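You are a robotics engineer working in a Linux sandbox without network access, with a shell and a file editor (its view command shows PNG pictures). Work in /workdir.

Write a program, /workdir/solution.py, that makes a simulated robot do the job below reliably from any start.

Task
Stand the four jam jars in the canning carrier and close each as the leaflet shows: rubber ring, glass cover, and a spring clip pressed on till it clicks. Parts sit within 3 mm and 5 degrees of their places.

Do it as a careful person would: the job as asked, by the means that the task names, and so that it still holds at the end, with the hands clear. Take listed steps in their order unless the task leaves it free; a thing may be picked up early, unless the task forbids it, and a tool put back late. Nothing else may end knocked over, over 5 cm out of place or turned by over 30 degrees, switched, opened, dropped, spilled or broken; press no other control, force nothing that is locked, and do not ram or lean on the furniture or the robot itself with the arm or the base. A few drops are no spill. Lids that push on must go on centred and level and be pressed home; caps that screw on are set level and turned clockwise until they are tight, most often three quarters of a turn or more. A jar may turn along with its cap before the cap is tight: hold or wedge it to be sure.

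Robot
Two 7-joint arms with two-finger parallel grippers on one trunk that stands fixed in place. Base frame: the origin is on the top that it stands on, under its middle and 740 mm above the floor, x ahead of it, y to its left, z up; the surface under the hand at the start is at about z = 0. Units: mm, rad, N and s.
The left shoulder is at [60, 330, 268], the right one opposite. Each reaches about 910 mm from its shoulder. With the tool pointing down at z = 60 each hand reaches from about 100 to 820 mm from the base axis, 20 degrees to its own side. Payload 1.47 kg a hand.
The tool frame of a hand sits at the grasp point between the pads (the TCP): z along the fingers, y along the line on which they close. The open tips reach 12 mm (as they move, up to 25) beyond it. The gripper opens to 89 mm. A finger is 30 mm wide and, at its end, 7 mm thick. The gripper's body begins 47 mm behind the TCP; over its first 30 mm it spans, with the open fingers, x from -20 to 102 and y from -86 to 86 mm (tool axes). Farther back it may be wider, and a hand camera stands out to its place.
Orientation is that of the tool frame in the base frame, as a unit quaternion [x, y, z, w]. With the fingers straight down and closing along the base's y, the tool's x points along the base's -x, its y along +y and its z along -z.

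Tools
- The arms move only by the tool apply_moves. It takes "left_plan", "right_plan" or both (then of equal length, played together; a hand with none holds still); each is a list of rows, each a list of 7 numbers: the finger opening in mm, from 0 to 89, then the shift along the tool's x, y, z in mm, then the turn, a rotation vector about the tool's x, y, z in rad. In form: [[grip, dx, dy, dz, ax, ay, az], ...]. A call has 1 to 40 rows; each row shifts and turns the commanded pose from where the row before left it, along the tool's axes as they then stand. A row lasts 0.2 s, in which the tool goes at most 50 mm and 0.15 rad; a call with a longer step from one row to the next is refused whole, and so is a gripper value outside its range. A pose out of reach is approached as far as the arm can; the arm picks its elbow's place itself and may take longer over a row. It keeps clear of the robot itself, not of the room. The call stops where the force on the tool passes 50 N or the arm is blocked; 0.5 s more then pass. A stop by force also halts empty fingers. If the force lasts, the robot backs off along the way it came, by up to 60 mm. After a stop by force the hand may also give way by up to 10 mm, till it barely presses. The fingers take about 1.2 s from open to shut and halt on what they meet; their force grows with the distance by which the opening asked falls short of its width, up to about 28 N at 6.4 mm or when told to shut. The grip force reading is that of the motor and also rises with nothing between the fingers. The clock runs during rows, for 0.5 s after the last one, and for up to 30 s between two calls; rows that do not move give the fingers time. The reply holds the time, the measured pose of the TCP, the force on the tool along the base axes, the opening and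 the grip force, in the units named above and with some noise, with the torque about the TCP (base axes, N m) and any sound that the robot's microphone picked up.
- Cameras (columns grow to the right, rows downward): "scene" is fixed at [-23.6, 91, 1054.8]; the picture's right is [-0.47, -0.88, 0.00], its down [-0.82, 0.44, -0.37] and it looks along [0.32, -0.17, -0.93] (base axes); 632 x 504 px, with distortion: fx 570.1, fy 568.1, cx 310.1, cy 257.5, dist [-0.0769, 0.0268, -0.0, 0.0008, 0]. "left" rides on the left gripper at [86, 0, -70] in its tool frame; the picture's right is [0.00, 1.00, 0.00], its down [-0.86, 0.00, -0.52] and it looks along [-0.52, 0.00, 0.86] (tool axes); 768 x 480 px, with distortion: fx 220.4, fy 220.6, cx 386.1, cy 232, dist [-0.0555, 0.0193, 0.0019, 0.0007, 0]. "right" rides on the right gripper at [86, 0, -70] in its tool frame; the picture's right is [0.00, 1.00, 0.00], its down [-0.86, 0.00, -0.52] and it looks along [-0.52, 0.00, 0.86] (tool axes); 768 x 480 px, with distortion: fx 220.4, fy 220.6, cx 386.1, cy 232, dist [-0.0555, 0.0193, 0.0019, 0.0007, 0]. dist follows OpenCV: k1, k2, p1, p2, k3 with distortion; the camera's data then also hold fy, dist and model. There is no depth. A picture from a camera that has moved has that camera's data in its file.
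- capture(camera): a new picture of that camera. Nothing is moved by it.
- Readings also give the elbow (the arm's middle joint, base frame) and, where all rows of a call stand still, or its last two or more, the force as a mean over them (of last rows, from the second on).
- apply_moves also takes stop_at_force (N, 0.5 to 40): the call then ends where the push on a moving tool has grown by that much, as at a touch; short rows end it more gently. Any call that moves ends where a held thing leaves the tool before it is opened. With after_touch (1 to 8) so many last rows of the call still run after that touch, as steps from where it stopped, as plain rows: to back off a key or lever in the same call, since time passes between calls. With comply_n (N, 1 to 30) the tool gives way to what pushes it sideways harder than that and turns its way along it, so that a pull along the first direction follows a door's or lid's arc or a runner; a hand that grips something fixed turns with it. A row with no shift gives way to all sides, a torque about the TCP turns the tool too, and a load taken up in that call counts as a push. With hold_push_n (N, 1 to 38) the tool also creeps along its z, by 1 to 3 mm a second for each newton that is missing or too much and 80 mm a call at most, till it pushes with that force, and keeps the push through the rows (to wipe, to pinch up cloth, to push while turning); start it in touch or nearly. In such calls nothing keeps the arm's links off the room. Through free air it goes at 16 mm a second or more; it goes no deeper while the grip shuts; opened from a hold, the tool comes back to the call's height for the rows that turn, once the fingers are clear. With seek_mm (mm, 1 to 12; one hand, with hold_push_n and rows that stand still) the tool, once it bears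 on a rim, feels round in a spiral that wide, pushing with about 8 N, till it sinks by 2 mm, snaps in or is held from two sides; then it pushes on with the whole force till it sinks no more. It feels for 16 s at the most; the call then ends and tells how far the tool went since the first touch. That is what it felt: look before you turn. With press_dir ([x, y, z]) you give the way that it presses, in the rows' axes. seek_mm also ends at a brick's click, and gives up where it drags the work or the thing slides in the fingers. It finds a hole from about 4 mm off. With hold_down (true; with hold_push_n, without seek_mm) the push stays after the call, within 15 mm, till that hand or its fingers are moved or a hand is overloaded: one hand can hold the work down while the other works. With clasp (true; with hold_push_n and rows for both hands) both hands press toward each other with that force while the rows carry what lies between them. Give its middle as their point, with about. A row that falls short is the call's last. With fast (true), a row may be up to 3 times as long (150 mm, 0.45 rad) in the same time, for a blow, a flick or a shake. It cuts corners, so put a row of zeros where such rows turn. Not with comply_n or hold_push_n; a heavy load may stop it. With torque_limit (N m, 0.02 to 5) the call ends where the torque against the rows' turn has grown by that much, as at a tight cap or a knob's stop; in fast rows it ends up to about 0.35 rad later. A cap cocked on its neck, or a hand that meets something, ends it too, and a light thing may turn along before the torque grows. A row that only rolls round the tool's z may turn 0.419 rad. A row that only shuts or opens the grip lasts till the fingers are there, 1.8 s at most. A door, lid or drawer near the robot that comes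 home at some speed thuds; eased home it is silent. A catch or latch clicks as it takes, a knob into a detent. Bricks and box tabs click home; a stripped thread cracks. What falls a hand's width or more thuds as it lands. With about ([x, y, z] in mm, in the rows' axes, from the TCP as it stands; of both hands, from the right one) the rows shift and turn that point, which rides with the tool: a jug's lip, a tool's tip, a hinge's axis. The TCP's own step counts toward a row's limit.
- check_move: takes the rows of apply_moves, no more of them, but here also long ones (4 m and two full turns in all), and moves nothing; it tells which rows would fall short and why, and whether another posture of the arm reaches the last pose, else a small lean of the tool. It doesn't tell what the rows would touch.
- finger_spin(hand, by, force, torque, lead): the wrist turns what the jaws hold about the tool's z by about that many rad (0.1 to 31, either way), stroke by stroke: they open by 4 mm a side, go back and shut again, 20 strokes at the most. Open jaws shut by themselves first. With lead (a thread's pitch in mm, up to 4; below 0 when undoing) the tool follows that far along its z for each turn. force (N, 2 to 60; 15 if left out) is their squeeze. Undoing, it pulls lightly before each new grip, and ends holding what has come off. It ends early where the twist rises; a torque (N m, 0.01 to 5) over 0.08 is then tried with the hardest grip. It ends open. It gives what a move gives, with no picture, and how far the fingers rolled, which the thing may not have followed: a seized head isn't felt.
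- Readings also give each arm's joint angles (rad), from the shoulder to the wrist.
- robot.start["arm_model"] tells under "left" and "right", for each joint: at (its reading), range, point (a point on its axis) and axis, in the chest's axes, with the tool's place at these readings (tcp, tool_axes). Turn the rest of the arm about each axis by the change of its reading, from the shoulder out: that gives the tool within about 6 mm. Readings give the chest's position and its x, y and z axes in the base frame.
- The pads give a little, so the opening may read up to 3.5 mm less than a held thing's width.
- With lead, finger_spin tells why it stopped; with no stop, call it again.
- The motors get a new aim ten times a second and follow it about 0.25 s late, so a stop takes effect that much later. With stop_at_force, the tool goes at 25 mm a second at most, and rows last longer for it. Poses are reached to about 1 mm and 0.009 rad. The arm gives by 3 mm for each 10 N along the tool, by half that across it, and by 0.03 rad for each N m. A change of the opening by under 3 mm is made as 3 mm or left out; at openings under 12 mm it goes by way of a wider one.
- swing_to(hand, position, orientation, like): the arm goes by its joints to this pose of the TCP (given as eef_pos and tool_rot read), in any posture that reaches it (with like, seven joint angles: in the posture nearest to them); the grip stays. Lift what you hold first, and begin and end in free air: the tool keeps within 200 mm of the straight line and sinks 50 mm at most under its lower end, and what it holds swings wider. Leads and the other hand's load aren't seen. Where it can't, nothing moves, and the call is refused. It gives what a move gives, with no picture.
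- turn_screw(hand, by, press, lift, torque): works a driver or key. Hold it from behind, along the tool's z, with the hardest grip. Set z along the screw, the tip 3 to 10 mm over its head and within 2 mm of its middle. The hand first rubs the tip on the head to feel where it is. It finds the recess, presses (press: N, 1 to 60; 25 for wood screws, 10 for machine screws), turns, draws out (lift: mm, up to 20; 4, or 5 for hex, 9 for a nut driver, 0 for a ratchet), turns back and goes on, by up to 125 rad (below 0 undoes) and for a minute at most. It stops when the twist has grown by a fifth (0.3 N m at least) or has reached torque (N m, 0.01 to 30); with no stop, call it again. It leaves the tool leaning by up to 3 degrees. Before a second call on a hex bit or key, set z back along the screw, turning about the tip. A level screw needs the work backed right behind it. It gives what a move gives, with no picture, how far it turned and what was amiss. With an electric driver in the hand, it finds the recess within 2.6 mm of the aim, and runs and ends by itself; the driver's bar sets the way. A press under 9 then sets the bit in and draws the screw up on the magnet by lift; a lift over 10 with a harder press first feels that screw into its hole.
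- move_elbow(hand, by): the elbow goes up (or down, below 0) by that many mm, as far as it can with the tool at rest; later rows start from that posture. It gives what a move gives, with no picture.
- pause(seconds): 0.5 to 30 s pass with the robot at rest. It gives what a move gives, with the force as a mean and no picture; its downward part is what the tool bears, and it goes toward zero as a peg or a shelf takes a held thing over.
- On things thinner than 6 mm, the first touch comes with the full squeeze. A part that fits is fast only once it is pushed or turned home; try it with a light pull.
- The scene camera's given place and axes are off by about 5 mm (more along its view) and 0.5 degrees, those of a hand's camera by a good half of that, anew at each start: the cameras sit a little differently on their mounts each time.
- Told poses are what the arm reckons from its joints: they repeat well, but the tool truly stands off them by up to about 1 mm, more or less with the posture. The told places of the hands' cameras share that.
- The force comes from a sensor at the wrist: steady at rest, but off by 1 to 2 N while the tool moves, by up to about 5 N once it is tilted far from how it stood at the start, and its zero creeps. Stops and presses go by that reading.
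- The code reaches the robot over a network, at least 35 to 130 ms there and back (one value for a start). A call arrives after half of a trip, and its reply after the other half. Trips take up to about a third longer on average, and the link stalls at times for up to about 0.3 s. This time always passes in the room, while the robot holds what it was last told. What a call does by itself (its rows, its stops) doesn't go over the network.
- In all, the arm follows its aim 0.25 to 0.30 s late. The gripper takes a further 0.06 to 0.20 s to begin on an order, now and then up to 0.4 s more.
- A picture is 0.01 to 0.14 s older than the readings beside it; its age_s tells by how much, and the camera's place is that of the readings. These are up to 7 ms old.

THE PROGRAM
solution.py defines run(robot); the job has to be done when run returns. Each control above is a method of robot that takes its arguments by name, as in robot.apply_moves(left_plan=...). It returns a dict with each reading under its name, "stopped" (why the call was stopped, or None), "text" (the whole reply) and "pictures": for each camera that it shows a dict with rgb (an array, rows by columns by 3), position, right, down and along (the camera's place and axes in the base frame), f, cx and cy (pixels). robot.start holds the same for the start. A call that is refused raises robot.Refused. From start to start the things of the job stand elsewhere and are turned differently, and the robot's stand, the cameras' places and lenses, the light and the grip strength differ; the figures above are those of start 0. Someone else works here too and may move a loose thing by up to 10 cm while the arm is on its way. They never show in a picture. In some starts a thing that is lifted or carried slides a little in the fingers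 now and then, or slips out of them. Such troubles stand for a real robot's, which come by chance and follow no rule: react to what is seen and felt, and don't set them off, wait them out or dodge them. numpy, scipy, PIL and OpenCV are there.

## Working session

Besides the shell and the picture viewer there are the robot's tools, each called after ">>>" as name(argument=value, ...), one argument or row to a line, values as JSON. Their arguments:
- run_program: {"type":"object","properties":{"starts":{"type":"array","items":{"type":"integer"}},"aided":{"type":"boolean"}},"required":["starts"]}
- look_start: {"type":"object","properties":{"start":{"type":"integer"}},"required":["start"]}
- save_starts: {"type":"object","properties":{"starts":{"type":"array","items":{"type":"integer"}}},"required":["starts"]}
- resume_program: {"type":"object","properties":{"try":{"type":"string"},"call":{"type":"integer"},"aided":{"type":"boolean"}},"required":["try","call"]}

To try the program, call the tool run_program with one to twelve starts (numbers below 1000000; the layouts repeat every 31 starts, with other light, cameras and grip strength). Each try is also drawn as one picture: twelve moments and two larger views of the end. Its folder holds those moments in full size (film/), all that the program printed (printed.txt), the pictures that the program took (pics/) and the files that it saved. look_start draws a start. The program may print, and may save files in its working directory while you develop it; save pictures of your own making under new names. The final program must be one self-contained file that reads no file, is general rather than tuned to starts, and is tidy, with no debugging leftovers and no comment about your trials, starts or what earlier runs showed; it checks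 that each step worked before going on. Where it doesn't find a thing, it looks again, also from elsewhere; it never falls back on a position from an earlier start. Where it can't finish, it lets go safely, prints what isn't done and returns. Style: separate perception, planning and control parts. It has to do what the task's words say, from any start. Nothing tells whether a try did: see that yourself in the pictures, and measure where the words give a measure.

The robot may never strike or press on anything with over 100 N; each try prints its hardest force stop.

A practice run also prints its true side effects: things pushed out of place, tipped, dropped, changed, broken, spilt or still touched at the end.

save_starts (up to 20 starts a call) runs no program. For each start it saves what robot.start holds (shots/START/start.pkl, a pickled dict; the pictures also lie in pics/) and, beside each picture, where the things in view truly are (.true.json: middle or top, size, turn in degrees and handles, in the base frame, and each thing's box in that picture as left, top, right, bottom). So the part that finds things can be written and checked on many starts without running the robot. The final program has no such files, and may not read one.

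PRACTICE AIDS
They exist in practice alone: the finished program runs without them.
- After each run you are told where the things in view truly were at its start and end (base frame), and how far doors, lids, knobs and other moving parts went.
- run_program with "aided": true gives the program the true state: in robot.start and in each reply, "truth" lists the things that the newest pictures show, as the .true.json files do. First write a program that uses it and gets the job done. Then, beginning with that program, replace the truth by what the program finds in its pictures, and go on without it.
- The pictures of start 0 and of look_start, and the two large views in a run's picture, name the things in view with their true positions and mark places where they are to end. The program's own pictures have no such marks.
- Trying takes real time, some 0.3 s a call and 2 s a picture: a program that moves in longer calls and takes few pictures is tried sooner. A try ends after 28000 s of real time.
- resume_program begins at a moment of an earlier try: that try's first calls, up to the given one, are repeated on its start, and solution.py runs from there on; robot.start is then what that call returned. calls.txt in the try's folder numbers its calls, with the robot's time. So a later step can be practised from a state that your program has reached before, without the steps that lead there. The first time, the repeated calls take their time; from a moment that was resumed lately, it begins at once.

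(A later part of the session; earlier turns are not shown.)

```bash
cd /workdir; cat src/g_job.py
```

```text
# ======================================================================================
# The job
# ======================================================================================

# Where the left hand goes to look over the bench (x, y, z, turn); the right hand mirrors it.
OVERVIEW = [(380, 90, 330, 175), (380, 290, 330, -150), (380, 290, 330, -90),
            (340, 300, 330, -35), (410, 190, 330, 15), (360, 60, 330, 30)]
CLOSER_LOOKS = [(220, 120, 220, -20), (330, 30, 220, -60), (520, 60, 220, 140), (600, 200, 220, -170),
                (520, 330, 220, -120), (430, 560, 220, -100), (260, 620, 220, -50), (260, 620, 220, 20)]
MOST_MOVES, MOST_TROUBLES = 30, 7  # for each kind of part
GOOD_FIT, FAIR_FIT = (2.2, 3.5), (3.0, 5.0)  # how far a part may sit from its place, in mm and degrees


class Moved(Trouble):
    """A part was found a little way from where it was thought to be."""


class Job:
    def __init__(self, robot):
        self.world = World()
        self.planner = Planner(robot.start, self.world)
        self.arms = {hand: Arm(robot, hand, self.planner) for hand in HANDS}
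        self.misses = []  # spots at which a part was looked for in vain
        self.corrections = 0

    def arm(self, hand):
        """Gets the other arm out of the way, so that this one can work."""
        if self.planner.working != hand:
            self.park(other(hand))
            self.planner.working = hand
        return self.arms[hand]

    def park(self, hand):
        self.arms[hand].travel(*self.planner.parking[hand])
        self.planner.rest(hand, self.arms[hand].posture)

    def hands_in_turn(self):
        return sorted(HANDS, key=lambda hand: hand != self.planner.working)

    # ---- getting to know the bench

    def survey(self, stations):
        views = []
        for hand in self.hands_in_turn():
            arm, side = self.arm(hand), 1 if hand == "left" else -1
            arm.fingers(88)
            for x, y, z, turn in stations:
                poses = [shift(x + more, side * y, z) @ spin(side * turn) @ DOWNWARD for more in (0, 50, -50)]
                views.append(arm.look_from(np.array(poses)))
        return [view.past(self.world.load()) for view in views if view]

    def calibrate_cameras(self, carrier):
        """Calibrates both cameras on the carrier, which stands near the given pose; tells whether that worked."""
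        self.world.carrier = Thing(CARRIER, carrier)
        for hand in self.hands_in_turn():
            for height, turns in ((160, (100, 0, -100)), (130, (-50, 50, 150))):
                pose = calibrate(self.arm(hand).look_around(carrier[:2, 3], height, turns), carrier)
                if pose is not None:
                    carrier = self.world.carrier.pose = pose
                    break
            else:
                return False
        return True

    def get_bearings(self):
        for stations in (OVERVIEW, OVERVIEW + CLOSER_LOOKS, OVERVIEW):
            views = self.survey(stations)
            learn_bench_colour(views)
            self.world.room = find_backdrop(views) or self.world.room
            carrier = spot_carrier(views)
            if carrier is not None and self.calibrate_cameras(carrier):
                self.world.room = find_backdrop(views) or self.world.room
                self.take_stock(views)
                return
        raise Trouble("the carrier was not found")

    def take_stock(self, views):
        """Finds all loose parts anew, with a closer search if any is missing."""
        if not self.find_loose_parts(views):
            self.find_loose_parts(views + self.survey(CLOSER_LOOKS))

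    def find_loose_parts(self, views):
        """Tells whether all parts are accounted for."""
        world, chart = self.world, Chart(views, *BENCH)
        world.loose = [part for part in world.loose if part.stack is not None]

        def is_plausible(part):
            misses = sum(np.linalg.norm(part.middle - spot) < 15 for spot in self.misses)
            return misses < 2 and self.planner.is_free(part)

        for kind in STEPS:
            wanted = world.missing(kind) - sum(part.kind.name == kind.name for part in world.loose)
            world.loose += find_parts(chart, kind.name, is_plausible, wanted)
            if kind is RING and not world.rack:
                world.rack = [Thing(RACK, ring.pose @ shift(z=-RACK_TOP)) for ring in world.loose if ring.pose[2, 3] > 0]
        world.on_bench += [thing.middle for thing in world.things()]
        return len(world.loose) == sum(map(world.missing, STEPS))

    # ---- taking a part

    def sight(self, arm, part, expected):
        """Measures a part that the hand is going for."""
        pose = measure([arm.look()], part.kind, expected)
        if pose is None:
            self.misses.append(part.middle)
            raise Trouble(f"a {part.kind.name} is not where it was seen")
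        part.pose = pose
        if apart(pose, expected) > 5:
            raise Moved()
        return pose

    def pick(self, arm, visit, grip):
        part, pose = visit.target, visit.pose
        arm.fingers(grip.opening)
        arm.travel(visit.hover, visit.posture)
        for height in (part.kind.top - grip.floor + 6, 0):
            pose = self.sight(arm, part, pose)
            arm.descend(shift(z=height) @ pose @ grip.hold)
        view = arm.look()
        closer = measure([view], part.kind, pose, reach=2, turn=3)
        # The pads centre the part and square it up between them; along them it stays where it is.
        x, _, z, _ = (inv(view.tool) @ (pose if closer is None else closer) @ grip.hold)[:, 3]
        arm.grasp(part.kind, grip, grip.hold @ shift(-x, 0, -z))
        self.world.loose.remove(part)
        arm.rise(part.kind.hover)
        self.check_hold(arm)

    def check_hold(self, arm):
        """Notes how the part sits in the hand, and gives the view past it."""
        view = arm.look()
        pose = measure_in_hand(view, arm.kind, view.tool @ inv(arm.hold))
        if pose is not None:
            arm.hold = inv(pose) @ view.tool
        return view.past(placed_balls(view.tool @ inv(arm.hold), arm.kind.bulk))

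    # ---- putting it down

    def sight_seat(self, view, place):
        """Measures what the part is to go on, and gives the part's place as seen from here."""
        support = place.stack[-1] if place.stack else self.world.carrier
        pose = measure([view if place.stack else view.past(self.world.load())], support.kind, support.pose, 5, 3)
        if pose is None:
            raise Trouble(f"the {support.kind.name} is not where it was seen")
        support.pose = pose
        return self.world.seat(place.stack, place.kind).pose

    def put_in_place(self, arm, visit, grip):
        place, kind = visit.target, arm.kind
        turn = inv(place.pose) @ visit.pose
        for height in (kind.rim + 13, kind.rim + 8):
            seat = self.sight_seat(self.check_hold(arm), place)
            arm.descend(shift(z=height) @ seat @ turn @ arm.hold)
        if not arm.feel_home(seat @ turn @ arm.hold):
            raise Trouble(f"a {kind.name} did not go home in its place")
        if kind is CLIP:
            arm.press()
        arm.release(grip.opening, kind.hover)
        if not self.inspect([arm.look()], place, arm.clicked):
            raise Trouble(f"a {kind.name} is not in its place")

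    def put_on_bench(self, arm, visit, grip):
        kind = visit.target.kind
        self.check_hold(arm)
        goal = visit.pose @ (np.eye(4) if arm.kind is kind else inv(CLIP_LAID)) @ arm.hold
        arm.descend(shift(z=7) @ goal)
        arm.set_down(goal, beyond=5)
        arm.release(grip.opening, kind.hover)
        self.world.loose.append(Thing(kind, visit.pose))

    def inspect(self, views, place, clicked):
        """Tells whether there is a part at the place; one that sits badly is noted as still loose."""
        kind, wanted = place.kind, self.world.seat(place.stack, place.kind).pose
        pose = measure(views, kind, wanted, reach=8, turn=15)
        if kind is CLIP and clicked:
            place.stack.append(Thing(kind, wanted if pose is None else pose, stack=place.stack))
        elif pose is None or (kind is JAR and not shows_jam(views, pose)):
            return False
        else:
            errors = apart(pose, wanted), abs(wrap(heading(pose) - heading(wanted)))
            sits_well = kind is not CLIP and np.less(errors, GOOD_FIT if self.corrections < 4 else FAIR_FIT).all()
            (place.stack if sits_well else self.world.loose).append(Thing(kind, pose, stack=place.stack))
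            self.corrections += not sits_well
        return True

    # ---- getting out of trouble

    def free_hand(self, move):
        """Gets the working hand clear, and puts what it holds back where it was taken from."""
        arm = self.arms[self.planner.working]
        try:
            if arm.kind:
                arm.rise(np.clip(190 - arm.aim[2, 3], 0, 60))
                arm.travel(move.pick.hover, move.pick.posture)
                arm.feel_down(shift(z=7) @ move.pick.pose @ arm.hold)
                arm.set_down(move.pick.pose @ arm.hold, beyond=3)
        except Trouble:
            if arm.kind:
                arm.feel_down(shift(z=-arm.aim[2, 3]) @ arm.aim)
        arm.release(move.grip.opening, np.clip(190 - arm.aim[2, 3], 0, 110))

    def check_carrier(self, arm, overview, place):
        """Measures the carrier anew, also if it has been moved, and looks whether a part has got to the place."""
        for guess in (self.world.carrier.pose, spot_carrier(overview)):
            if guess is not None:
                guess = shift(*guess[:3, 3]) @ spin(heading(self.world.carrier.pose))
                views = arm.look_around(guess[:2, 3], 190, (70, -70))
                pose = locate_carrier([view.past(self.world.load()) for view in views], guess)
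                if pose is not None:
                    self.world.move_carrier(pose)
                    break
        if place.stack is not None:
            self.world.loose = [part for part in self.world.loose if part.stack is None]
            self.inspect(arm.look_around(self.world.seat(place.stack, place.kind).pose[:2, 3], 190, (-70, 70)),
                         place, arm.clicked)

    def recover(self, move, at_place):
        """Looks at everything anew; at the carrier too if the hand had got as far as that."""
        self.free_hand(move)
        views = self.survey(OVERVIEW)
        if at_place:
            self.check_carrier(self.arm(move.hand), views, move.place.target)
        self.take_stock(views)

    # ---- the steps

    def next_move(self, kind):
        move = self.planner.next_move(*self.world.work_for(kind))
        if move is None:
            self.find_loose_parts(self.survey(OVERVIEW + CLOSER_LOOKS))
            move = self.planner.next_move(*self.world.work_for(kind))
        if move is None:
            raise Trouble(f"no {kind.name} was found that can be brought to its place")
        return move

    def carry_out(self, move):
        arm = self.arm(move.hand)
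        arm.clicked = False
        self.pick(arm, move.pick, move.grip)
        arm.travel(move.place.hover, move.place.posture)
        put = self.put_on_bench if move.place.target.stack is None else self.put_in_place
        put(arm, move.place, move.grip)

    def fill(self, kind):
        """Puts a part of this kind in each of the four places."""
        troubles = 0
        for _ in range(MOST_MOVES):
            move = self.next_move(kind)
            try:
                self.carry_out(move)
            except Moved:
                self.free_hand(move)
            except Trouble:
                troubles += 1
                self.recover(move, apart(self.arms[move.hand].pose, self.world.carrier.pose) < 150)
                if troubles == MOST_TROUBLES and self.world.missing(kind):
                    raise
            if not self.world.missing(kind):
                return
        raise Trouble(f"the {kind.name}s took too many moves")

    def work(self):
        self.get_bearings()
        for kind in STEPS:
            if kind is RING:
                self.planner.choose_tab_turn()
            self.fill(kind)

    def withdraw(self):
        try:
            self.park(self.planner.working)
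        except Trouble:
            self.arms[self.planner.working].rise(60)


def run(robot):
    job = Job(robot)
    try:
        job.work()
    except Trouble as trouble:
        missing = ", ".join(f"{job.world.missing(kind)} of the {kind.name}s" for kind in STEPS if job.world.missing(kind))
        print(f"Not done, because {trouble}. Not in place: {missing}.")
    job.withdraw()
```

```bash
cd /workdir; cat src/d1_views.py src/d2_detect.py
```

```text
# ======================================================================================
# Perception
# ======================================================================================

def told_pose(picture):
    axes = np.transpose([picture["right"], picture["down"], picture["along"]])
    return rigid(picture["position"], Rotation.from_matrix(axes))


def blur(image, sigma):
    return cv2.GaussianBlur(image, (0, 0), sigma)


def lookup(image, pixels):
    """An image's values at pixels given as an array of (column, row)."""
    flat = np.asarray(pixels, np.float32).reshape(-1, 2)
    padded = np.resize(flat, (len(flat) // 1024 + 1, 1024, 2))
    values = cv2.remap(image, padded, None, cv2.INTER_LINEAR, borderMode=cv2.BORDER_REPLICATE)
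    return values.reshape(-1, *image.shape[2:])[:len(flat)].reshape(np.shape(pixels)[:-1] + image.shape[2:])


class HandCamera:
    """A hand's camera: its lens, where it is told to sit, and the correction found for that."""
    COARSE = 3

    def __init__(self, picture, tool):
        self.mount = inv(tool) @ told_pose(picture)
        self.correction = np.eye(4)
        self.bench_colour = None
        self.focus = np.array([picture["f"], picture.get("fy", picture["f"])])
        self.middle = np.array([picture["cx"], picture["cy"]])
        self.distortion = np.array(picture.get("dist", np.zeros(5)), float)
        self.size = np.array(picture["rgb"].shape[1::-1])
        pixels = np.stack(np.meshgrid(*(np.arange(0.0, side, self.COARSE) for side in self.size)), -1)
        self.coarse_rays = self.rays(pixels.reshape(-1, 2)).reshape(*pixels.shape[:2], 3).astype(np.float32)

    def rays(self, pixels):
        flat = cv2.undistortPoints(((pixels - self.middle) / self.focus)[:, None], np.eye(3), self.distortion)[:, 0]
        rays = np.c_[flat, np.ones(len(flat))]
        return rays / np.linalg.norm(rays, axis=1, keepdims=True)

    def pixels(self, points):
        """Where points given in the camera's frame appear."""
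        x, y = np.moveaxis(np.clip(points[..., :2] / np.maximum(points[..., 2:], 1), -3, 3), -1, 0)
        k1, k2, p1, p2, k3 = self.distortion
        r2 = x * x + y * y
        scale = 1 + r2 * (k1 + r2 * (k2 + r2 * k3))
        bent = np.stack([x * scale + 2 * p1 * x * y + p2 * (r2 + 2 * x * x),
                         y * scale + 2 * p2 * x * y + p1 * (r2 + 2 * y * y)], -1)
        return bent * self.focus + self.middle


class View:
    """A picture, with the balls of the robot that stand in its way."""

    def __init__(self, picture, camera, in_the_way):
        self.camera, self.told = camera, told_pose(picture)
        self.log = np.log(picture["rgb"].astype(np.float32) + 6)
        self.brightness = self.log.mean(2)
        self.free_depth = self._depth_of(in_the_way)

    def _depth_of(self, balls):
        centres, radii = carry(inv(self.pose), balls[:, :3]).astype(np.float32), (1.1 * balls[:, 3] + 1).astype(np.float32)
        depth = np.full(self.camera.coarse_rays.shape[:2], 1e4, np.float32)
        for centre, radius in zip(centres, radii):
            if centre @ centre > 45 ** 2:
                along = self.camera.coarse_rays @ centre
                np.minimum(depth, along, out=depth, where=(along > 0) & (centre @ centre - along ** 2 < radius ** 2))
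        return depth

    def past(self, balls):
        """The same view with these balls in its way as well."""
        view = copy.copy(self)
        view.free_depth = np.minimum(self.free_depth, self._depth_of(balls))
        return view

    @property
    def pose(self):
        return self.told @ self.camera.correction

    @property
    def tool(self):
        return self.told @ inv(self.camera.mount)

    def project(self, points):
        pose = self.pose
        return self.camera.pixels((points - pose[:3, 3]) @ pose[:3, :3])

    def sees(self, points):
        pixels = self.project(points)
        inside = ((pixels > 3) & (pixels < self.camera.size - 4)).all(-1)
        return inside & (np.linalg.norm(points - self.pose[:3, 3], axis=-1)
                         < lookup(self.free_depth, pixels / self.camera.COARSE))


# ---- the carrier, whose pattern of holes also serves to calibrate the hands' cameras

HOLES = np.vstack([circle(94.5 * (0.16 * ring - 0.04 - 0.02 * (ring == 6)), 5.8, 6 * ring) for ring in range(1, 7)])


def dot_image(view):
    return blur(view.brightness, 3) - blur(view.brightness, 1.3)


def dots(view):
    """The middles of small dark spots."""
    image = dot_image(view)
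    rows, columns = np.nonzero(((image == cv2.dilate(image, np.ones((5, 5)))) & (image > 0.04))[1:-1, 1:-1])
    rows, columns = rows + 1, columns + 1
    peak = image[rows, columns]

    def offset(before, after):
        return 0.5 * (before - after) / (before + after - 2 * peak - 1e-9)

    return np.c_[columns + offset(image[rows, columns - 1], image[rows, columns + 1]),
                 rows + offset(image[rows - 1, columns], image[rows + 1, columns])]


def open_holes(view, carrier):
    """Those holes of the carrier that no pocket's wall hides."""
    holes, eye = carry(carrier, HOLES), carry(inv(carrier), view.pose[None, :3, 3])[0]
    rises = np.linspace(0, POCKET_RIM - 5, 8)[:, None, None] / (eye[2] - HOLES[:, 2:])
    sight = (HOLES + rises * (eye - HOLES))[..., None, :2]
    from_wall = np.abs(np.linalg.norm(sight - POCKETS, axis=-1) - POCKET_RADIUS)
    return HOLES[(from_wall > 5).all((0, 2)) & view.sees(holes)]


def search_carrier(view, guess, reach, turns):
    """The pose near the guess at which most holes fall on dark spots."""
    side = np.arange(-100.0 - reach, 101 + reach)
    points = np.stack(np.broadcast_arrays(side[None], side[:, None], HOLES[0, 2]), -1) + guess[:3, 3]
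    spots = np.zeros(view.brightness.shape, np.float32)
    spots[tuple(np.round(dots(view)).astype(int).T[::-1])] = 1
    evidence = np.minimum(lookup(blur(spots, 1.5), view.project(points)), 0.05)
    best, count = (-1, None), 2 * reach + 1
    for turn in heading(guess) + np.asarray(turns):
        corners = np.round(carry(spin(turn), HOLES)[:, :2]).astype(int) + 100
        votes = sum(evidence[y:y + count, x:x + count] for x, y in corners)
        y, x = np.unravel_index(votes.argmax(), votes.shape)
        if votes[y, x] > best[0]:
            best = votes[y, x], shift(x - reach, y - reach) @ shift(*guess[:3, 3]) @ spin(turn)
    return best[1]


def match_holes(view, carrier, gate):
    """Holes of the carrier, and the dark spots in the picture that they go with."""
    holes, spots = open_holes(view, carrier), dots(view)
    distances, nearest = cKDTree(spots).query(view.project(carry(carrier, holes)))
    return holes[distances < gate], spots[nearest[distances < gate]]


def calibrate(views, guess):
    """Corrects the place of the camera that took the views; gives the carrier's pose, or None."""
    found = [search_carrier(view, guess, 22, range(60)) for view in views]
    counts = [len(match_holes(view, pose, 2.2)[0]) for view, pose in zip(views, found)]
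    start = found[int(np.argmax(counts))]
    usable = [(view, pose @ spin(60 * round((heading(start) - heading(pose)) / 60)))
              for view, pose, count in zip(views, found, counts)
              if count > 18 and abs(wrap(heading(pose) - heading(start), 60)) < 4]
    if len(usable) < 2:
        return None
    views, matches = [view for view, _ in usable], [match_holes(view, pose, 2.2) for view, pose in usable]

    def apply(values):
        views[0].camera.correction = rigid(values[:3], Rotation.from_rotvec(values[3:6], degrees=True))
        return start @ shift(*values[6:8]) @ spin(values[8])

    def errors(values):
        carrier = apply(values)
        misses = [(view.project(carry(carrier, holes)) - spots).ravel() for view, (holes, spots) in zip(views, matches)]
        return np.concatenate(misses + [values[:6] * [0.1, 0.1, 0.1, 1, 1, 1]])

    def share_found(values):
        carrier = apply(values)
        return min(len(match_holes(view, carrier, 1.2)[0]) / (len(open_holes(view, carrier)) + 1) for view in views)

    values = np.zeros(9)
    for gate in (1.5, 1.0, 1.0):
        values = least_squares(errors, values, loss="soft_l1", f_scale=0.4).x
        # The holes repeat every 60 degrees, but the pockets that hide some of them do not.
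        values = max((values + np.r_[np.zeros(8), turn] for turn in (0, 60, -60)), key=share_found)
        matches = [match_holes(view, apply(values), gate) for view in views]
    return apply(values) if share_found(values) > 0.45 else None


# ---- finding things: many views are laid over each other on a plane at the thing's height

@dataclass
class Mark:
    """How a kind of thing stands out: its colour at spots on it exceeds that at spots around it."""
    height: float
    colour: tuple  # weights of red, green and blue
    sides: list  # for each side of the thing, the spots on it and those around it
    turns: tuple
    least: float


def round_mark(height, colour, on, around, least):
    def quarter(radii, number):
        return np.vstack([circle(radius, 0, 48)[12 * number:12 * number + 12, :2] for radius in radii])
    return Mark(height, colour, [(quarter(on, side), quarter(around, side)) for side in range(4)], (0,), least)


def lying_clip_mark():
    sides = []
    for corners in ([(-3, 29), (-26, 29)], [(-26, 29), (-26, 11), (-35, 8), (-36, 0)]):
        points, directions = along(corners)
        aside = 11 * directions[:, ::-1] * [1, -1]
        sides += [(points * [1, side], np.vstack([points - aside, points + aside]) * [1, side]) for side in (1, -1)]
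    return Mark(7, (-1, 0, 0.3), sides, tuple(range(0, 360, 10)), 0.05)


def standing_clip_mark():
    sides = []
    for low, high in ((-27, -14), (14, 27)):
        points, _ = along([(0, low), (0, high)])
        sides.append((np.vstack([points + (x, 0) for x in (-3, 0, 3)]), np.vstack([points + (x, 0) for x in (-17, 17)])))
    return Mark(28, (-1, 0, 1), sides, tuple(range(0, 180, 10)), 0.15)


# Kind, the height at which it stands, and its mark.
CARRIER_MARK = round_mark(5, (-1, 0, 1), (70, 80, 90), (108, 115), 0.15)
RING_MARK = round_mark(2, (1, -1, 0), (23, 25), (12, 36), 0.15)
MARKS = [
    (JAR, 0, round_mark(70, (0.15, -1, 0.7), (5, 10, 14), (30, 35), 0.15)),
    (RING, RACK_TOP, RING_MARK),
    (RING, 0, RING_MARK),
    (COVER, 0, round_mark(9, (-1, 1, 0), (12, 18, 22), (33, 37), 0.13)),
    (LYING_CLIP, 0, lying_clip_mark()),
    (CLIP, 0, standing_clip_mark()),
]


class Chart:
    """A grid over a part of the bench."""
    STEP = 2.5

    def __init__(self, views, low, high):
        self.views, self.low = views, np.array(low, float)
        self.grid = np.stack(np.meshgrid(*(np.arange(a, b, self.STEP) for a, b in zip(low, high)), indexing="ij"), -1)

    def layer(self, height):
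        """The colours on a plane, as they differ from the bench's; nearer views count for more."""
        points = np.dstack([self.grid, np.full(self.grid.shape[:2], height)]).astype(np.float32)
        total, weights = np.zeros(points.shape, np.float32), np.zeros(points.shape[:2], np.float32)
        for view in self.views:
            seen = view.sees(points)
            weight = (400 / np.linalg.norm(points[seen] - view.pose[:3, 3], axis=1)) ** 4
            total[seen] += weight[:, None] * (lookup(view.log, view.project(points[seen])) - view.camera.bench_colour)
            weights[seen] += weight
        nearest_seen = ndimage.distance_transform_edt(weights == 0, return_distances=False, return_indices=True)
        return (total / np.maximum(weights, 1e-9)[..., None])[tuple(nearest_seen)]

    def kernel(self, on, around, turn):
        half = int(np.linalg.norm(around, axis=1).max() / self.STEP) + 2
        kernel = np.zeros((2 * half + 1, 2 * half + 1), np.float32)
        for spots, sign in ((on, 1), (around, -1)):
            cells = np.round(spots @ spin(turn)[:2, :2].T / self.STEP).astype(int) + half
            np.add.at(kernel, tuple(cells.T), sign / len(spots))
        return kernel

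    def find(self, mark, count, base=0):
        """The poses at which all sides of the mark stand out best, each with its contrast."""
        image = blur(self.layer(base + mark.height) @ np.float32(mark.colour), 0.6)
        scores = np.array([np.min([cv2.filter2D(image, -1, self.kernel(on, around, turn)) for on, around in mark.sides], 0)
                           for turn in mark.turns])
        best, found = np.pad(scores.max(0)[12:-12, 12:-12], 12), []
        while len(found) < count and best.max() > mark.least:
            cell = np.unravel_index(best.argmax(), best.shape)
            found.append((shift(*self.grid[cell], base) @ spin(mark.turns[scores[(slice(None), *cell)].argmax()]), best[cell]))
            best[np.linalg.norm(self.grid - self.grid[cell], axis=2) < 45] = 0
        return found


def learn_bench_colour(views):
    """Notes the colour that the bench has in each camera that took the views."""
    points = np.array([(x, y, 0) for x in range(150, 500, 10) for y in range(-350, 351, 10)], float)
    for camera in {view.camera for view in views}:
        camera.bench_colour = np.median(np.vstack([lookup(view.log, view.project(points[view.sees(points)]))
                                                   for view in views if view.camera is camera]), 0)
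```

```bash
cd /workdir; cat src/d3_outline.py src/d4_room.py src/d5_things.py
```

```text
# ---- measuring a part from near by: its outline is moved until it lies on the picture's edges

ORANGE, LIGHT_ORANGE, GREEN, GREY = (1, -1, 0), (1.3, -0.9, 0), (-1, 1, 0), (-0.6, 0, 1)
BRIGHT, DARK, ANY_COLOUR = (0.3, 0.4, 0.3), (-0.3, -0.4, -0.3), (0, 0, 0)


def edge(points, normals, colour, drop=0.0, line=False):
    """Rows of an outline: point, outward normal, colour of the inside, drop and inset.

    Where a wall faces the camera, its edge is seen at its foot, which lies lower by drop.
    A line has the colour on itself instead of on one side.
    """
    normals = np.broadcast_to(normals, np.shape(points))
    return np.c_[points, normals, np.tile([*colour, drop, not line], (len(points), 1))]


def round_edge(radius, z, colour, drop=0.0, sense=1):
    return edge(circle(radius, z), sense * circle(1, 0), colour, drop)


def straight_edges(corners, colour, spacing=1.5, up=(0, 0, 1), **more):
    """Edges along the corners, with the part on their left as seen from above."""
    points, directions = along(corners, spacing)
    return edge(points, np.cross(directions, up), colour, **more)


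def ring_outline(inner_colour, inner_drop):
    outer = round_edge(27.3, 3, ORANGE, drop=3)
    tab = straight_edges([(-27.5, 4.75, 3), (-35.5, 4.75, 3), (-35.5, -4.75, 3), (-27.5, -4.75, 3)], ORANGE, drop=3)
    return np.vstack([outer[outer[:, 0] > -26.6], round_edge(21.2, 3, inner_colour, inner_drop, sense=-1), tab, tab])


def lying_clip_outline():
    corners = carry(CLIP_LAID @ shift(7), CLIP_PROFILE)
    return np.vstack([straight_edges(way, GREY, line=True) for way in (corners, corners[::-1])])


def clip_outline():
    shoulder = [(7, 13, 27.3), (7, 29.5, 27.3), (-7, 29.5, 27.3), (-7, 13, 27.3)]
    foot = [(7, 30.5, 0), (-7, 30.5, 0)]
    leg, _ = along([(7, 29.2, 6), (7, 29.2, 26)])
    half = np.vstack([straight_edges(shoulder, ANY_COLOUR), straight_edges(foot, ANY_COLOUR),
                      straight_edges([(7, -8, 36.6), (7, 8, 36.6)], ANY_COLOUR),
                      edge(leg, (0, 1, 0), ANY_COLOUR), edge(leg * [-1, 1, 1], (0, 1, 0), ANY_COLOUR)])
    return np.vstack([half, half * [-1, -1, 1, -1, -1, 1, 1, 1, 1, 1, 1]])


def carrier_outline():
    holes = [edge(hole + circle(2.2, 0, 4), circle(1, 0, 4), DARK) for hole in HOLES]
    rims = [edge(circle(POCKET_RADIUS, POCKET_RIM) + (x, y, 0), sense * circle(1, 0), BRIGHT, line=True)
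            for x, y in POCKETS for sense in (1, -1)]
    return np.vstack(holes + rims + [round_edge(97.5, 5.8, GREY, drop=5.8)])


JAR_TOP = np.vstack([round_edge(18, 74.7, ANY_COLOUR, drop=4.7, sense=-1), round_edge(20.6, 74.3, ANY_COLOUR, drop=5.5),
                     round_edge(27, 68.2, ANY_COLOUR, drop=2)])
OUTLINES = {
    CARRIER: carrier_outline(),
    JAR: np.vstack([JAR_TOP, round_edge(27, 68.2, ANY_COLOUR, drop=65.5)]),
    RING: ring_outline(ORANGE, 3),
    COVER: np.vstack([round_edge(27.5, 11.1, GREEN), round_edge(27.5, 11.1, GREEN, drop=11)]),
    LYING_CLIP: lying_clip_outline(),
    CLIP: clip_outline(),
}
# In the carrier, a pocket hides the foot of a jar, and the jar's dark neck stands in the ring.
SEATED_OUTLINES = {**OUTLINES, JAR: JAR_TOP, RING: ring_outline(LIGHT_ORANGE, -2.5)}


def nudges(steps):
    """Small poses from rows of three shifts and three turns."""
    poses = np.tile(np.eye(4), (len(steps), 1, 1))
    poses[:, :3, :3] = Rotation.from_rotvec(steps[:, 3:], degrees=True).as_matrix()
    poses[:, :3, 3] = steps[:, :3]
    return poses


def lattice(counts):
    return np.stack(np.meshgrid(*(np.arange(-count, count + 1) for count in counts)), -1).reshape(-1, len(counts))


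class Gauge:
    """Tells how well an outline near a pose lies on the edges of a view, seen at a given width."""

    def __init__(self, view, outline, pose, width):
        eye = carry(inv(pose), view.pose[None, :3, 3])[0]
        points, normals = outline[:, :3].copy(), outline[:, 3:6]
        points[:, 2] -= outline[:, 9] * (((eye - points) * normals).sum(1) > 0)
        inner, outer = points - width * outline[:, 10:] * normals, points + width * (2 - outline[:, 10:]) * normals
        seen = view.sees(carry(pose, inner)) & view.sees(carry(pose, outer))
        self.view, self.share_seen, self.is_line = view, seen.mean(), outline[seen, 10] == 0
        self.inner, self.outer, self.colours = inner[seen], outer[seen], outline[seen, 6:9].astype(np.float32)
        self.image = blur(view.log, max(0.6, 0.5 * width * view.camera.focus[0] / np.linalg.norm(eye)))

    def contrasts(self, poses, colour_blind=False):
        inner, outer = (lookup(self.image, self.view.project(carry(poses, spots))) for spots in (self.inner, self.outer))
        step = inner - outer
        coloured = self.colours.any(1) & (self.is_line | (not colour_blind))
        contrast = np.where(coloured, (step * self.colours).sum(-1), 0.6 * np.linalg.norm(step, axis=-1))
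        return contrast / (np.abs(contrast) + 0.3)


def fit(views, outline, guess, leeway):
    """The pose near the guess that suits the views best, and how well it does, from 0 to 1.

    The leeway is given for the three shifts and the three turns, in the axes of the guess.
    """
    leeway = np.array(leeway, float)
    scale = np.repeat([1, np.degrees(1 / np.hypot(*outline[:, :2].T).mean())], 3)

    def judge_near(step, width, colour_blind=False):
        gauges = [Gauge(view, outline, guess @ nudges(step[None])[0], width) for view in views]
        gauges = [gauge for gauge in gauges if gauge.share_seen > 0.15]

        def judge(steps):
            contrasts = [gauge.contrasts(guess @ nudges(steps), colour_blind) for gauge in gauges]
            strain = ((steps / np.maximum(leeway, 1e-6)) ** 2).sum(1)
            return (np.hstack(contrasts).mean(1) if gauges else 0) - 0.02 * strain
        return judge

    def climb(step, judge, strides):
        for stride in strides:
            for _ in range(8):
                steps = np.clip(step + lattice((leeway > 0).astype(int)) * stride * scale, -leeway, leeway)
                scores = judge(steps)
                if scores.max() <= scores[len(steps) // 2]:
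                    break
                step = steps[scores.argmax()]
        return step, scores.max()

    def summit(step):
        step, _ = climb(step, judge_near(step, 1.6), [0.8])
        return climb(step, judge_near(step, 0.9), [0.5, 0.25])

    starts = [np.zeros(6)]
    if leeway[:3].max() > 3:
        steps = np.clip(lattice(np.ceil(leeway / scale / 2.5).astype(int)) * 2.5 * scale, -leeway, leeway)
        scores = judge_near(starts[0], 2.5)(steps)
        for _ in range(2):
            starts.append(steps[scores.argmax()])
            scores[np.abs((steps - starts[-1]) / scale).max(1) < 3] = -1
    step, score = max(map(summit, starts), key=lambda found: found[1])
    # Colours tell which edge is meant; where exactly it lies is told better by its whole contrast.
    step, _ = climb(step, judge_near(step, 0.6, colour_blind=True), [0.1])
    return guess @ nudges(step[None])[0], float(score)



# ---- the room: what the arms have to keep away from besides the parts

class Fence:
    """Until the room has been seen, the arms keep to about the width that they take up at rest."""

    def __init__(self, resting_balls):
        y, radius = resting_balls[:, 1], resting_balls[:, 3]
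        self.left, self.right = max(492, (y + radius).max() + 40), min(-492, (y - radius).min() - 40)

    def gaps(self, balls):
        return np.minimum(self.left - balls[..., 1], balls[..., 1] - self.right) - balls[..., 3]


class Backdrop:
    """The leaflet that leans at the back of the bench, and the wall behind it."""
    LEAN, HALF_WIDTH, TOP, WALL = np.radians(28.5), 210, 265, 262

    def __init__(self, foot):
        self.foot = foot  # the middle of the leaflet's lower edge, with x toward the wall

    def gaps(self, balls):
        x, y, z = np.moveaxis(carry(inv(self.foot), balls[..., :3]), -1, 0)
        before = z * np.sin(self.LEAN) - x * np.cos(self.LEAN)
        leaflet = np.max([before, np.abs(y) - self.HALF_WIDTH, z - self.TOP], 0)
        return np.minimum(leaflet, self.WALL - x) - balls[..., 3]


def keypoints(view):
    """The camera's place, and the ray and the description of each striking spot in the view."""
    image = np.clip(128 + 150 * (view.brightness - blur(view.brightness, 12)), 0, 255).astype(np.uint8)
    open_view = cv2.resize((view.free_depth > 5000).astype(np.uint8), image.shape[::-1])
    spots, looks = cv2.SIFT_create(1200, contrastThreshold=0.03).detectAndCompute(image, open_view)
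    rays = view.camera.rays(np.array([spot.pt for spot in spots])) @ view.pose[:3, :3].T
    return view.pose[:3, 3], rays, looks / np.linalg.norm(looks, axis=1, keepdims=True)


def stereo_points(views):
    """Points in space at which two views show the same spot."""
    points = []
    for (eye, rays, looks), (eye_2, rays_2, looks_2) in itertools.combinations(map(keypoints, views), 2):
        unlike = 1 - looks @ looks_2.T
        partner, least = unlike.argmin(1), np.sort(unlike, 1)[:, :2]
        sure = (least[:, 0] < 0.8 * least[:, 1]) & (unlike.argmin(0)[partner] == np.arange(len(partner)))
        rays, rays_2, base = rays[sure], rays_2[partner[sure]], eye_2 - eye
        across = np.cross(rays, rays_2)
        sine = np.linalg.norm(across, axis=1) + 1e-6
        depth = (np.cross(base, rays_2) * across).sum(1) / sine ** 2
        meet = (sine > 0.14) & (depth > 100) & (depth < 1000) & (np.abs(across @ base) < 10 * sine)
        points.append((eye + depth[:, None] * rays)[meet])
    return np.vstack(points)


def find_backdrop(views):
    """Finds the leaflet as the leaning plane that holds the most points; None if there is none."""
    points = stereo_points(views)
    points = points[(points[:, 2] > 25) & (points[:, 2] < Backdrop.TOP)]
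    best = np.zeros((0, 3)), 0
    for turn in range(-180, 180):
        local = carry(spin(-turn), points)
        local[:, 0] -= local[:, 2] * np.tan(Backdrop.LEAN)
        crowd = ndimage.gaussian_filter1d(np.histogram(local[:, 0], np.arange(0, 1200))[0].astype(float), 6)
        on_plane = local[np.abs(local[:, 0] - crowd.argmax()) < 8]
        if len(on_plane) > len(best[0]):
            best = on_plane, turn
    on_plane, turn = best
    if len(on_plane) < 40:
        return None
    foot = spin(turn) @ shift(np.median(on_plane[:, 0]), np.percentile(on_plane[:, 1], [3, 97]).mean())
    upward, half = np.array([np.sin(Backdrop.LEAN), 0, np.cos(Backdrop.LEAN)]), np.array([0, Backdrop.HALF_WIDTH, 0])
    border = straight_edges([half + 200 * upward, half, -half, 200 * upward - half], ANY_COLOUR, 10,
                            np.cross(upward, (0, 1, 0)))
    return Backdrop(fit(views, border, foot, (24, 60, 0, 0, 0, 4))[0])


# ---- putting the two together: things, found and measured

BENCH = (-110, -920), (920, 920)  # the corners of what the arms can reach
LEAST_FIT = {CARRIER: 0.08, JAR: 0.27, RING: 0.3, COVER: 0.16, LYING_CLIP: 0.11, CLIP: 0.15}


def measure(views, kind, guess, reach=12, turn=20):
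    """The pose of a part that stands near the guess, or None."""
    outline = (SEATED_OUTLINES if abs(guess[2, 3] - kind.seat) < 1 else OUTLINES)[kind]
    pose, score = fit(views, outline, guess, (reach, reach, 0, 0, 0, turn * (kind.turns != ANY_TURN)))
    return pose if score > LEAST_FIT[kind] else None


def nearest_views(views, pose, count=3):
    seeing = [view for view in views if view.sees(pose[None, :3, 3] + (0, 0, 10))[0]]
    return sorted(seeing, key=lambda view: np.linalg.norm(view.pose[:3, 3] - pose[:3, 3]))[:count]


def turn_to_tab(views, pose):
    """The pose of a ring, spun so that its tab points to -x."""
    turns = np.arange(0, 360, 3)
    tab = np.array([(x, y, 2) for x in (-30, -32, -34) for y in (-3, 0, 3)], float)
    spots = carry(np.array([pose @ spin(turn) for turn in turns]), tab)
    redness = sum((lookup(view.log, view.project(spots)) @ np.float32(RING_MARK.colour)).mean(1) for view in views)
    return pose @ spin(turns[np.argmax(redness)])


def find_parts(chart, name, is_plausible, count):
    """So many loose parts of one name as the chart shows most clearly."""
    found = [(score / mark.least, Thing(kind, pose)) for kind, base, mark in MARKS if kind.name == name and count > 0
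             for pose, score in chart.find(mark, 20, base)]
    parts = []
    for _, part in sorted(found, key=lambda item: -item[0]):
        views = nearest_views(chart.views, part.pose)
        if len(parts) < count and views and is_plausible(part) \
                and all(np.linalg.norm(part.middle - kept.middle) > 42 for kept in parts):
            guess = turn_to_tab(views, part.pose) if part.kind is RING else part.pose
            part.pose, _ = fit(views, OUTLINES[part.kind], guess, (12, 12, 0, 0, 0, 20 * (part.kind.turns != ANY_TURN)))
            parts.append(part)
    return parts


def shows_jam(views, pose):
    """Tells a jar from an empty pocket, whose outline can look much the same."""
    spots = carry(pose, np.vstack([circle(6, 70, 8), circle(13, 70, 16)]))
    colours = [lookup(view.log, view.project(spots))[view.sees(spots)] - view.camera.bench_colour for view in views]
    return np.percentile(np.vstack(colours + [np.zeros(3)]) @ (1, -2, 1), 75) > 0.33


def spot_carrier(views):
    """Where the carrier roughly stands, or None."""
    found = Chart(views, *BENCH).find(CARRIER_MARK, 1)
    return found[0][0] if found else None


def locate_carrier(views, guess):
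    """The pose of the carrier within a finger's width of the guess, however it is turned, or None."""
    options = [fit(views, OUTLINES[CARRIER], holes @ spin(turn), (2, 2, 0, 0, 0, 2))
               for holes in (search_carrier(view, guess, 22, range(-30, 30)) for view in views) for turn in (0, 60, -60)]
    pose, score = max(options, key=lambda option: option[1], default=(None, 0))
    return pose if score > LEAST_FIT[CARRIER] else None


def measure_in_hand(view, kind, guess):
    """The pose of a held part, or None. Only a clearly better fit is taken as a sign that it slid or tipped."""
    closing = np.abs(view.tool[:3, 1] @ guess[:3, :3]) > 0.7
    best, best_score = fit([view], OUTLINES[kind], guess, (2, 2, 2, 0, 0, 0))
    for slide, tip in ((10, 0), (7, 15)):
        pose, score = fit([view], OUTLINES[kind], guess, np.r_[np.where(closing, 2, slide), tip * closing])
        if score > 1.2 * best_score:
            best, best_score = pose, score
    return best if best_score > LEAST_FIT[kind] else None
```

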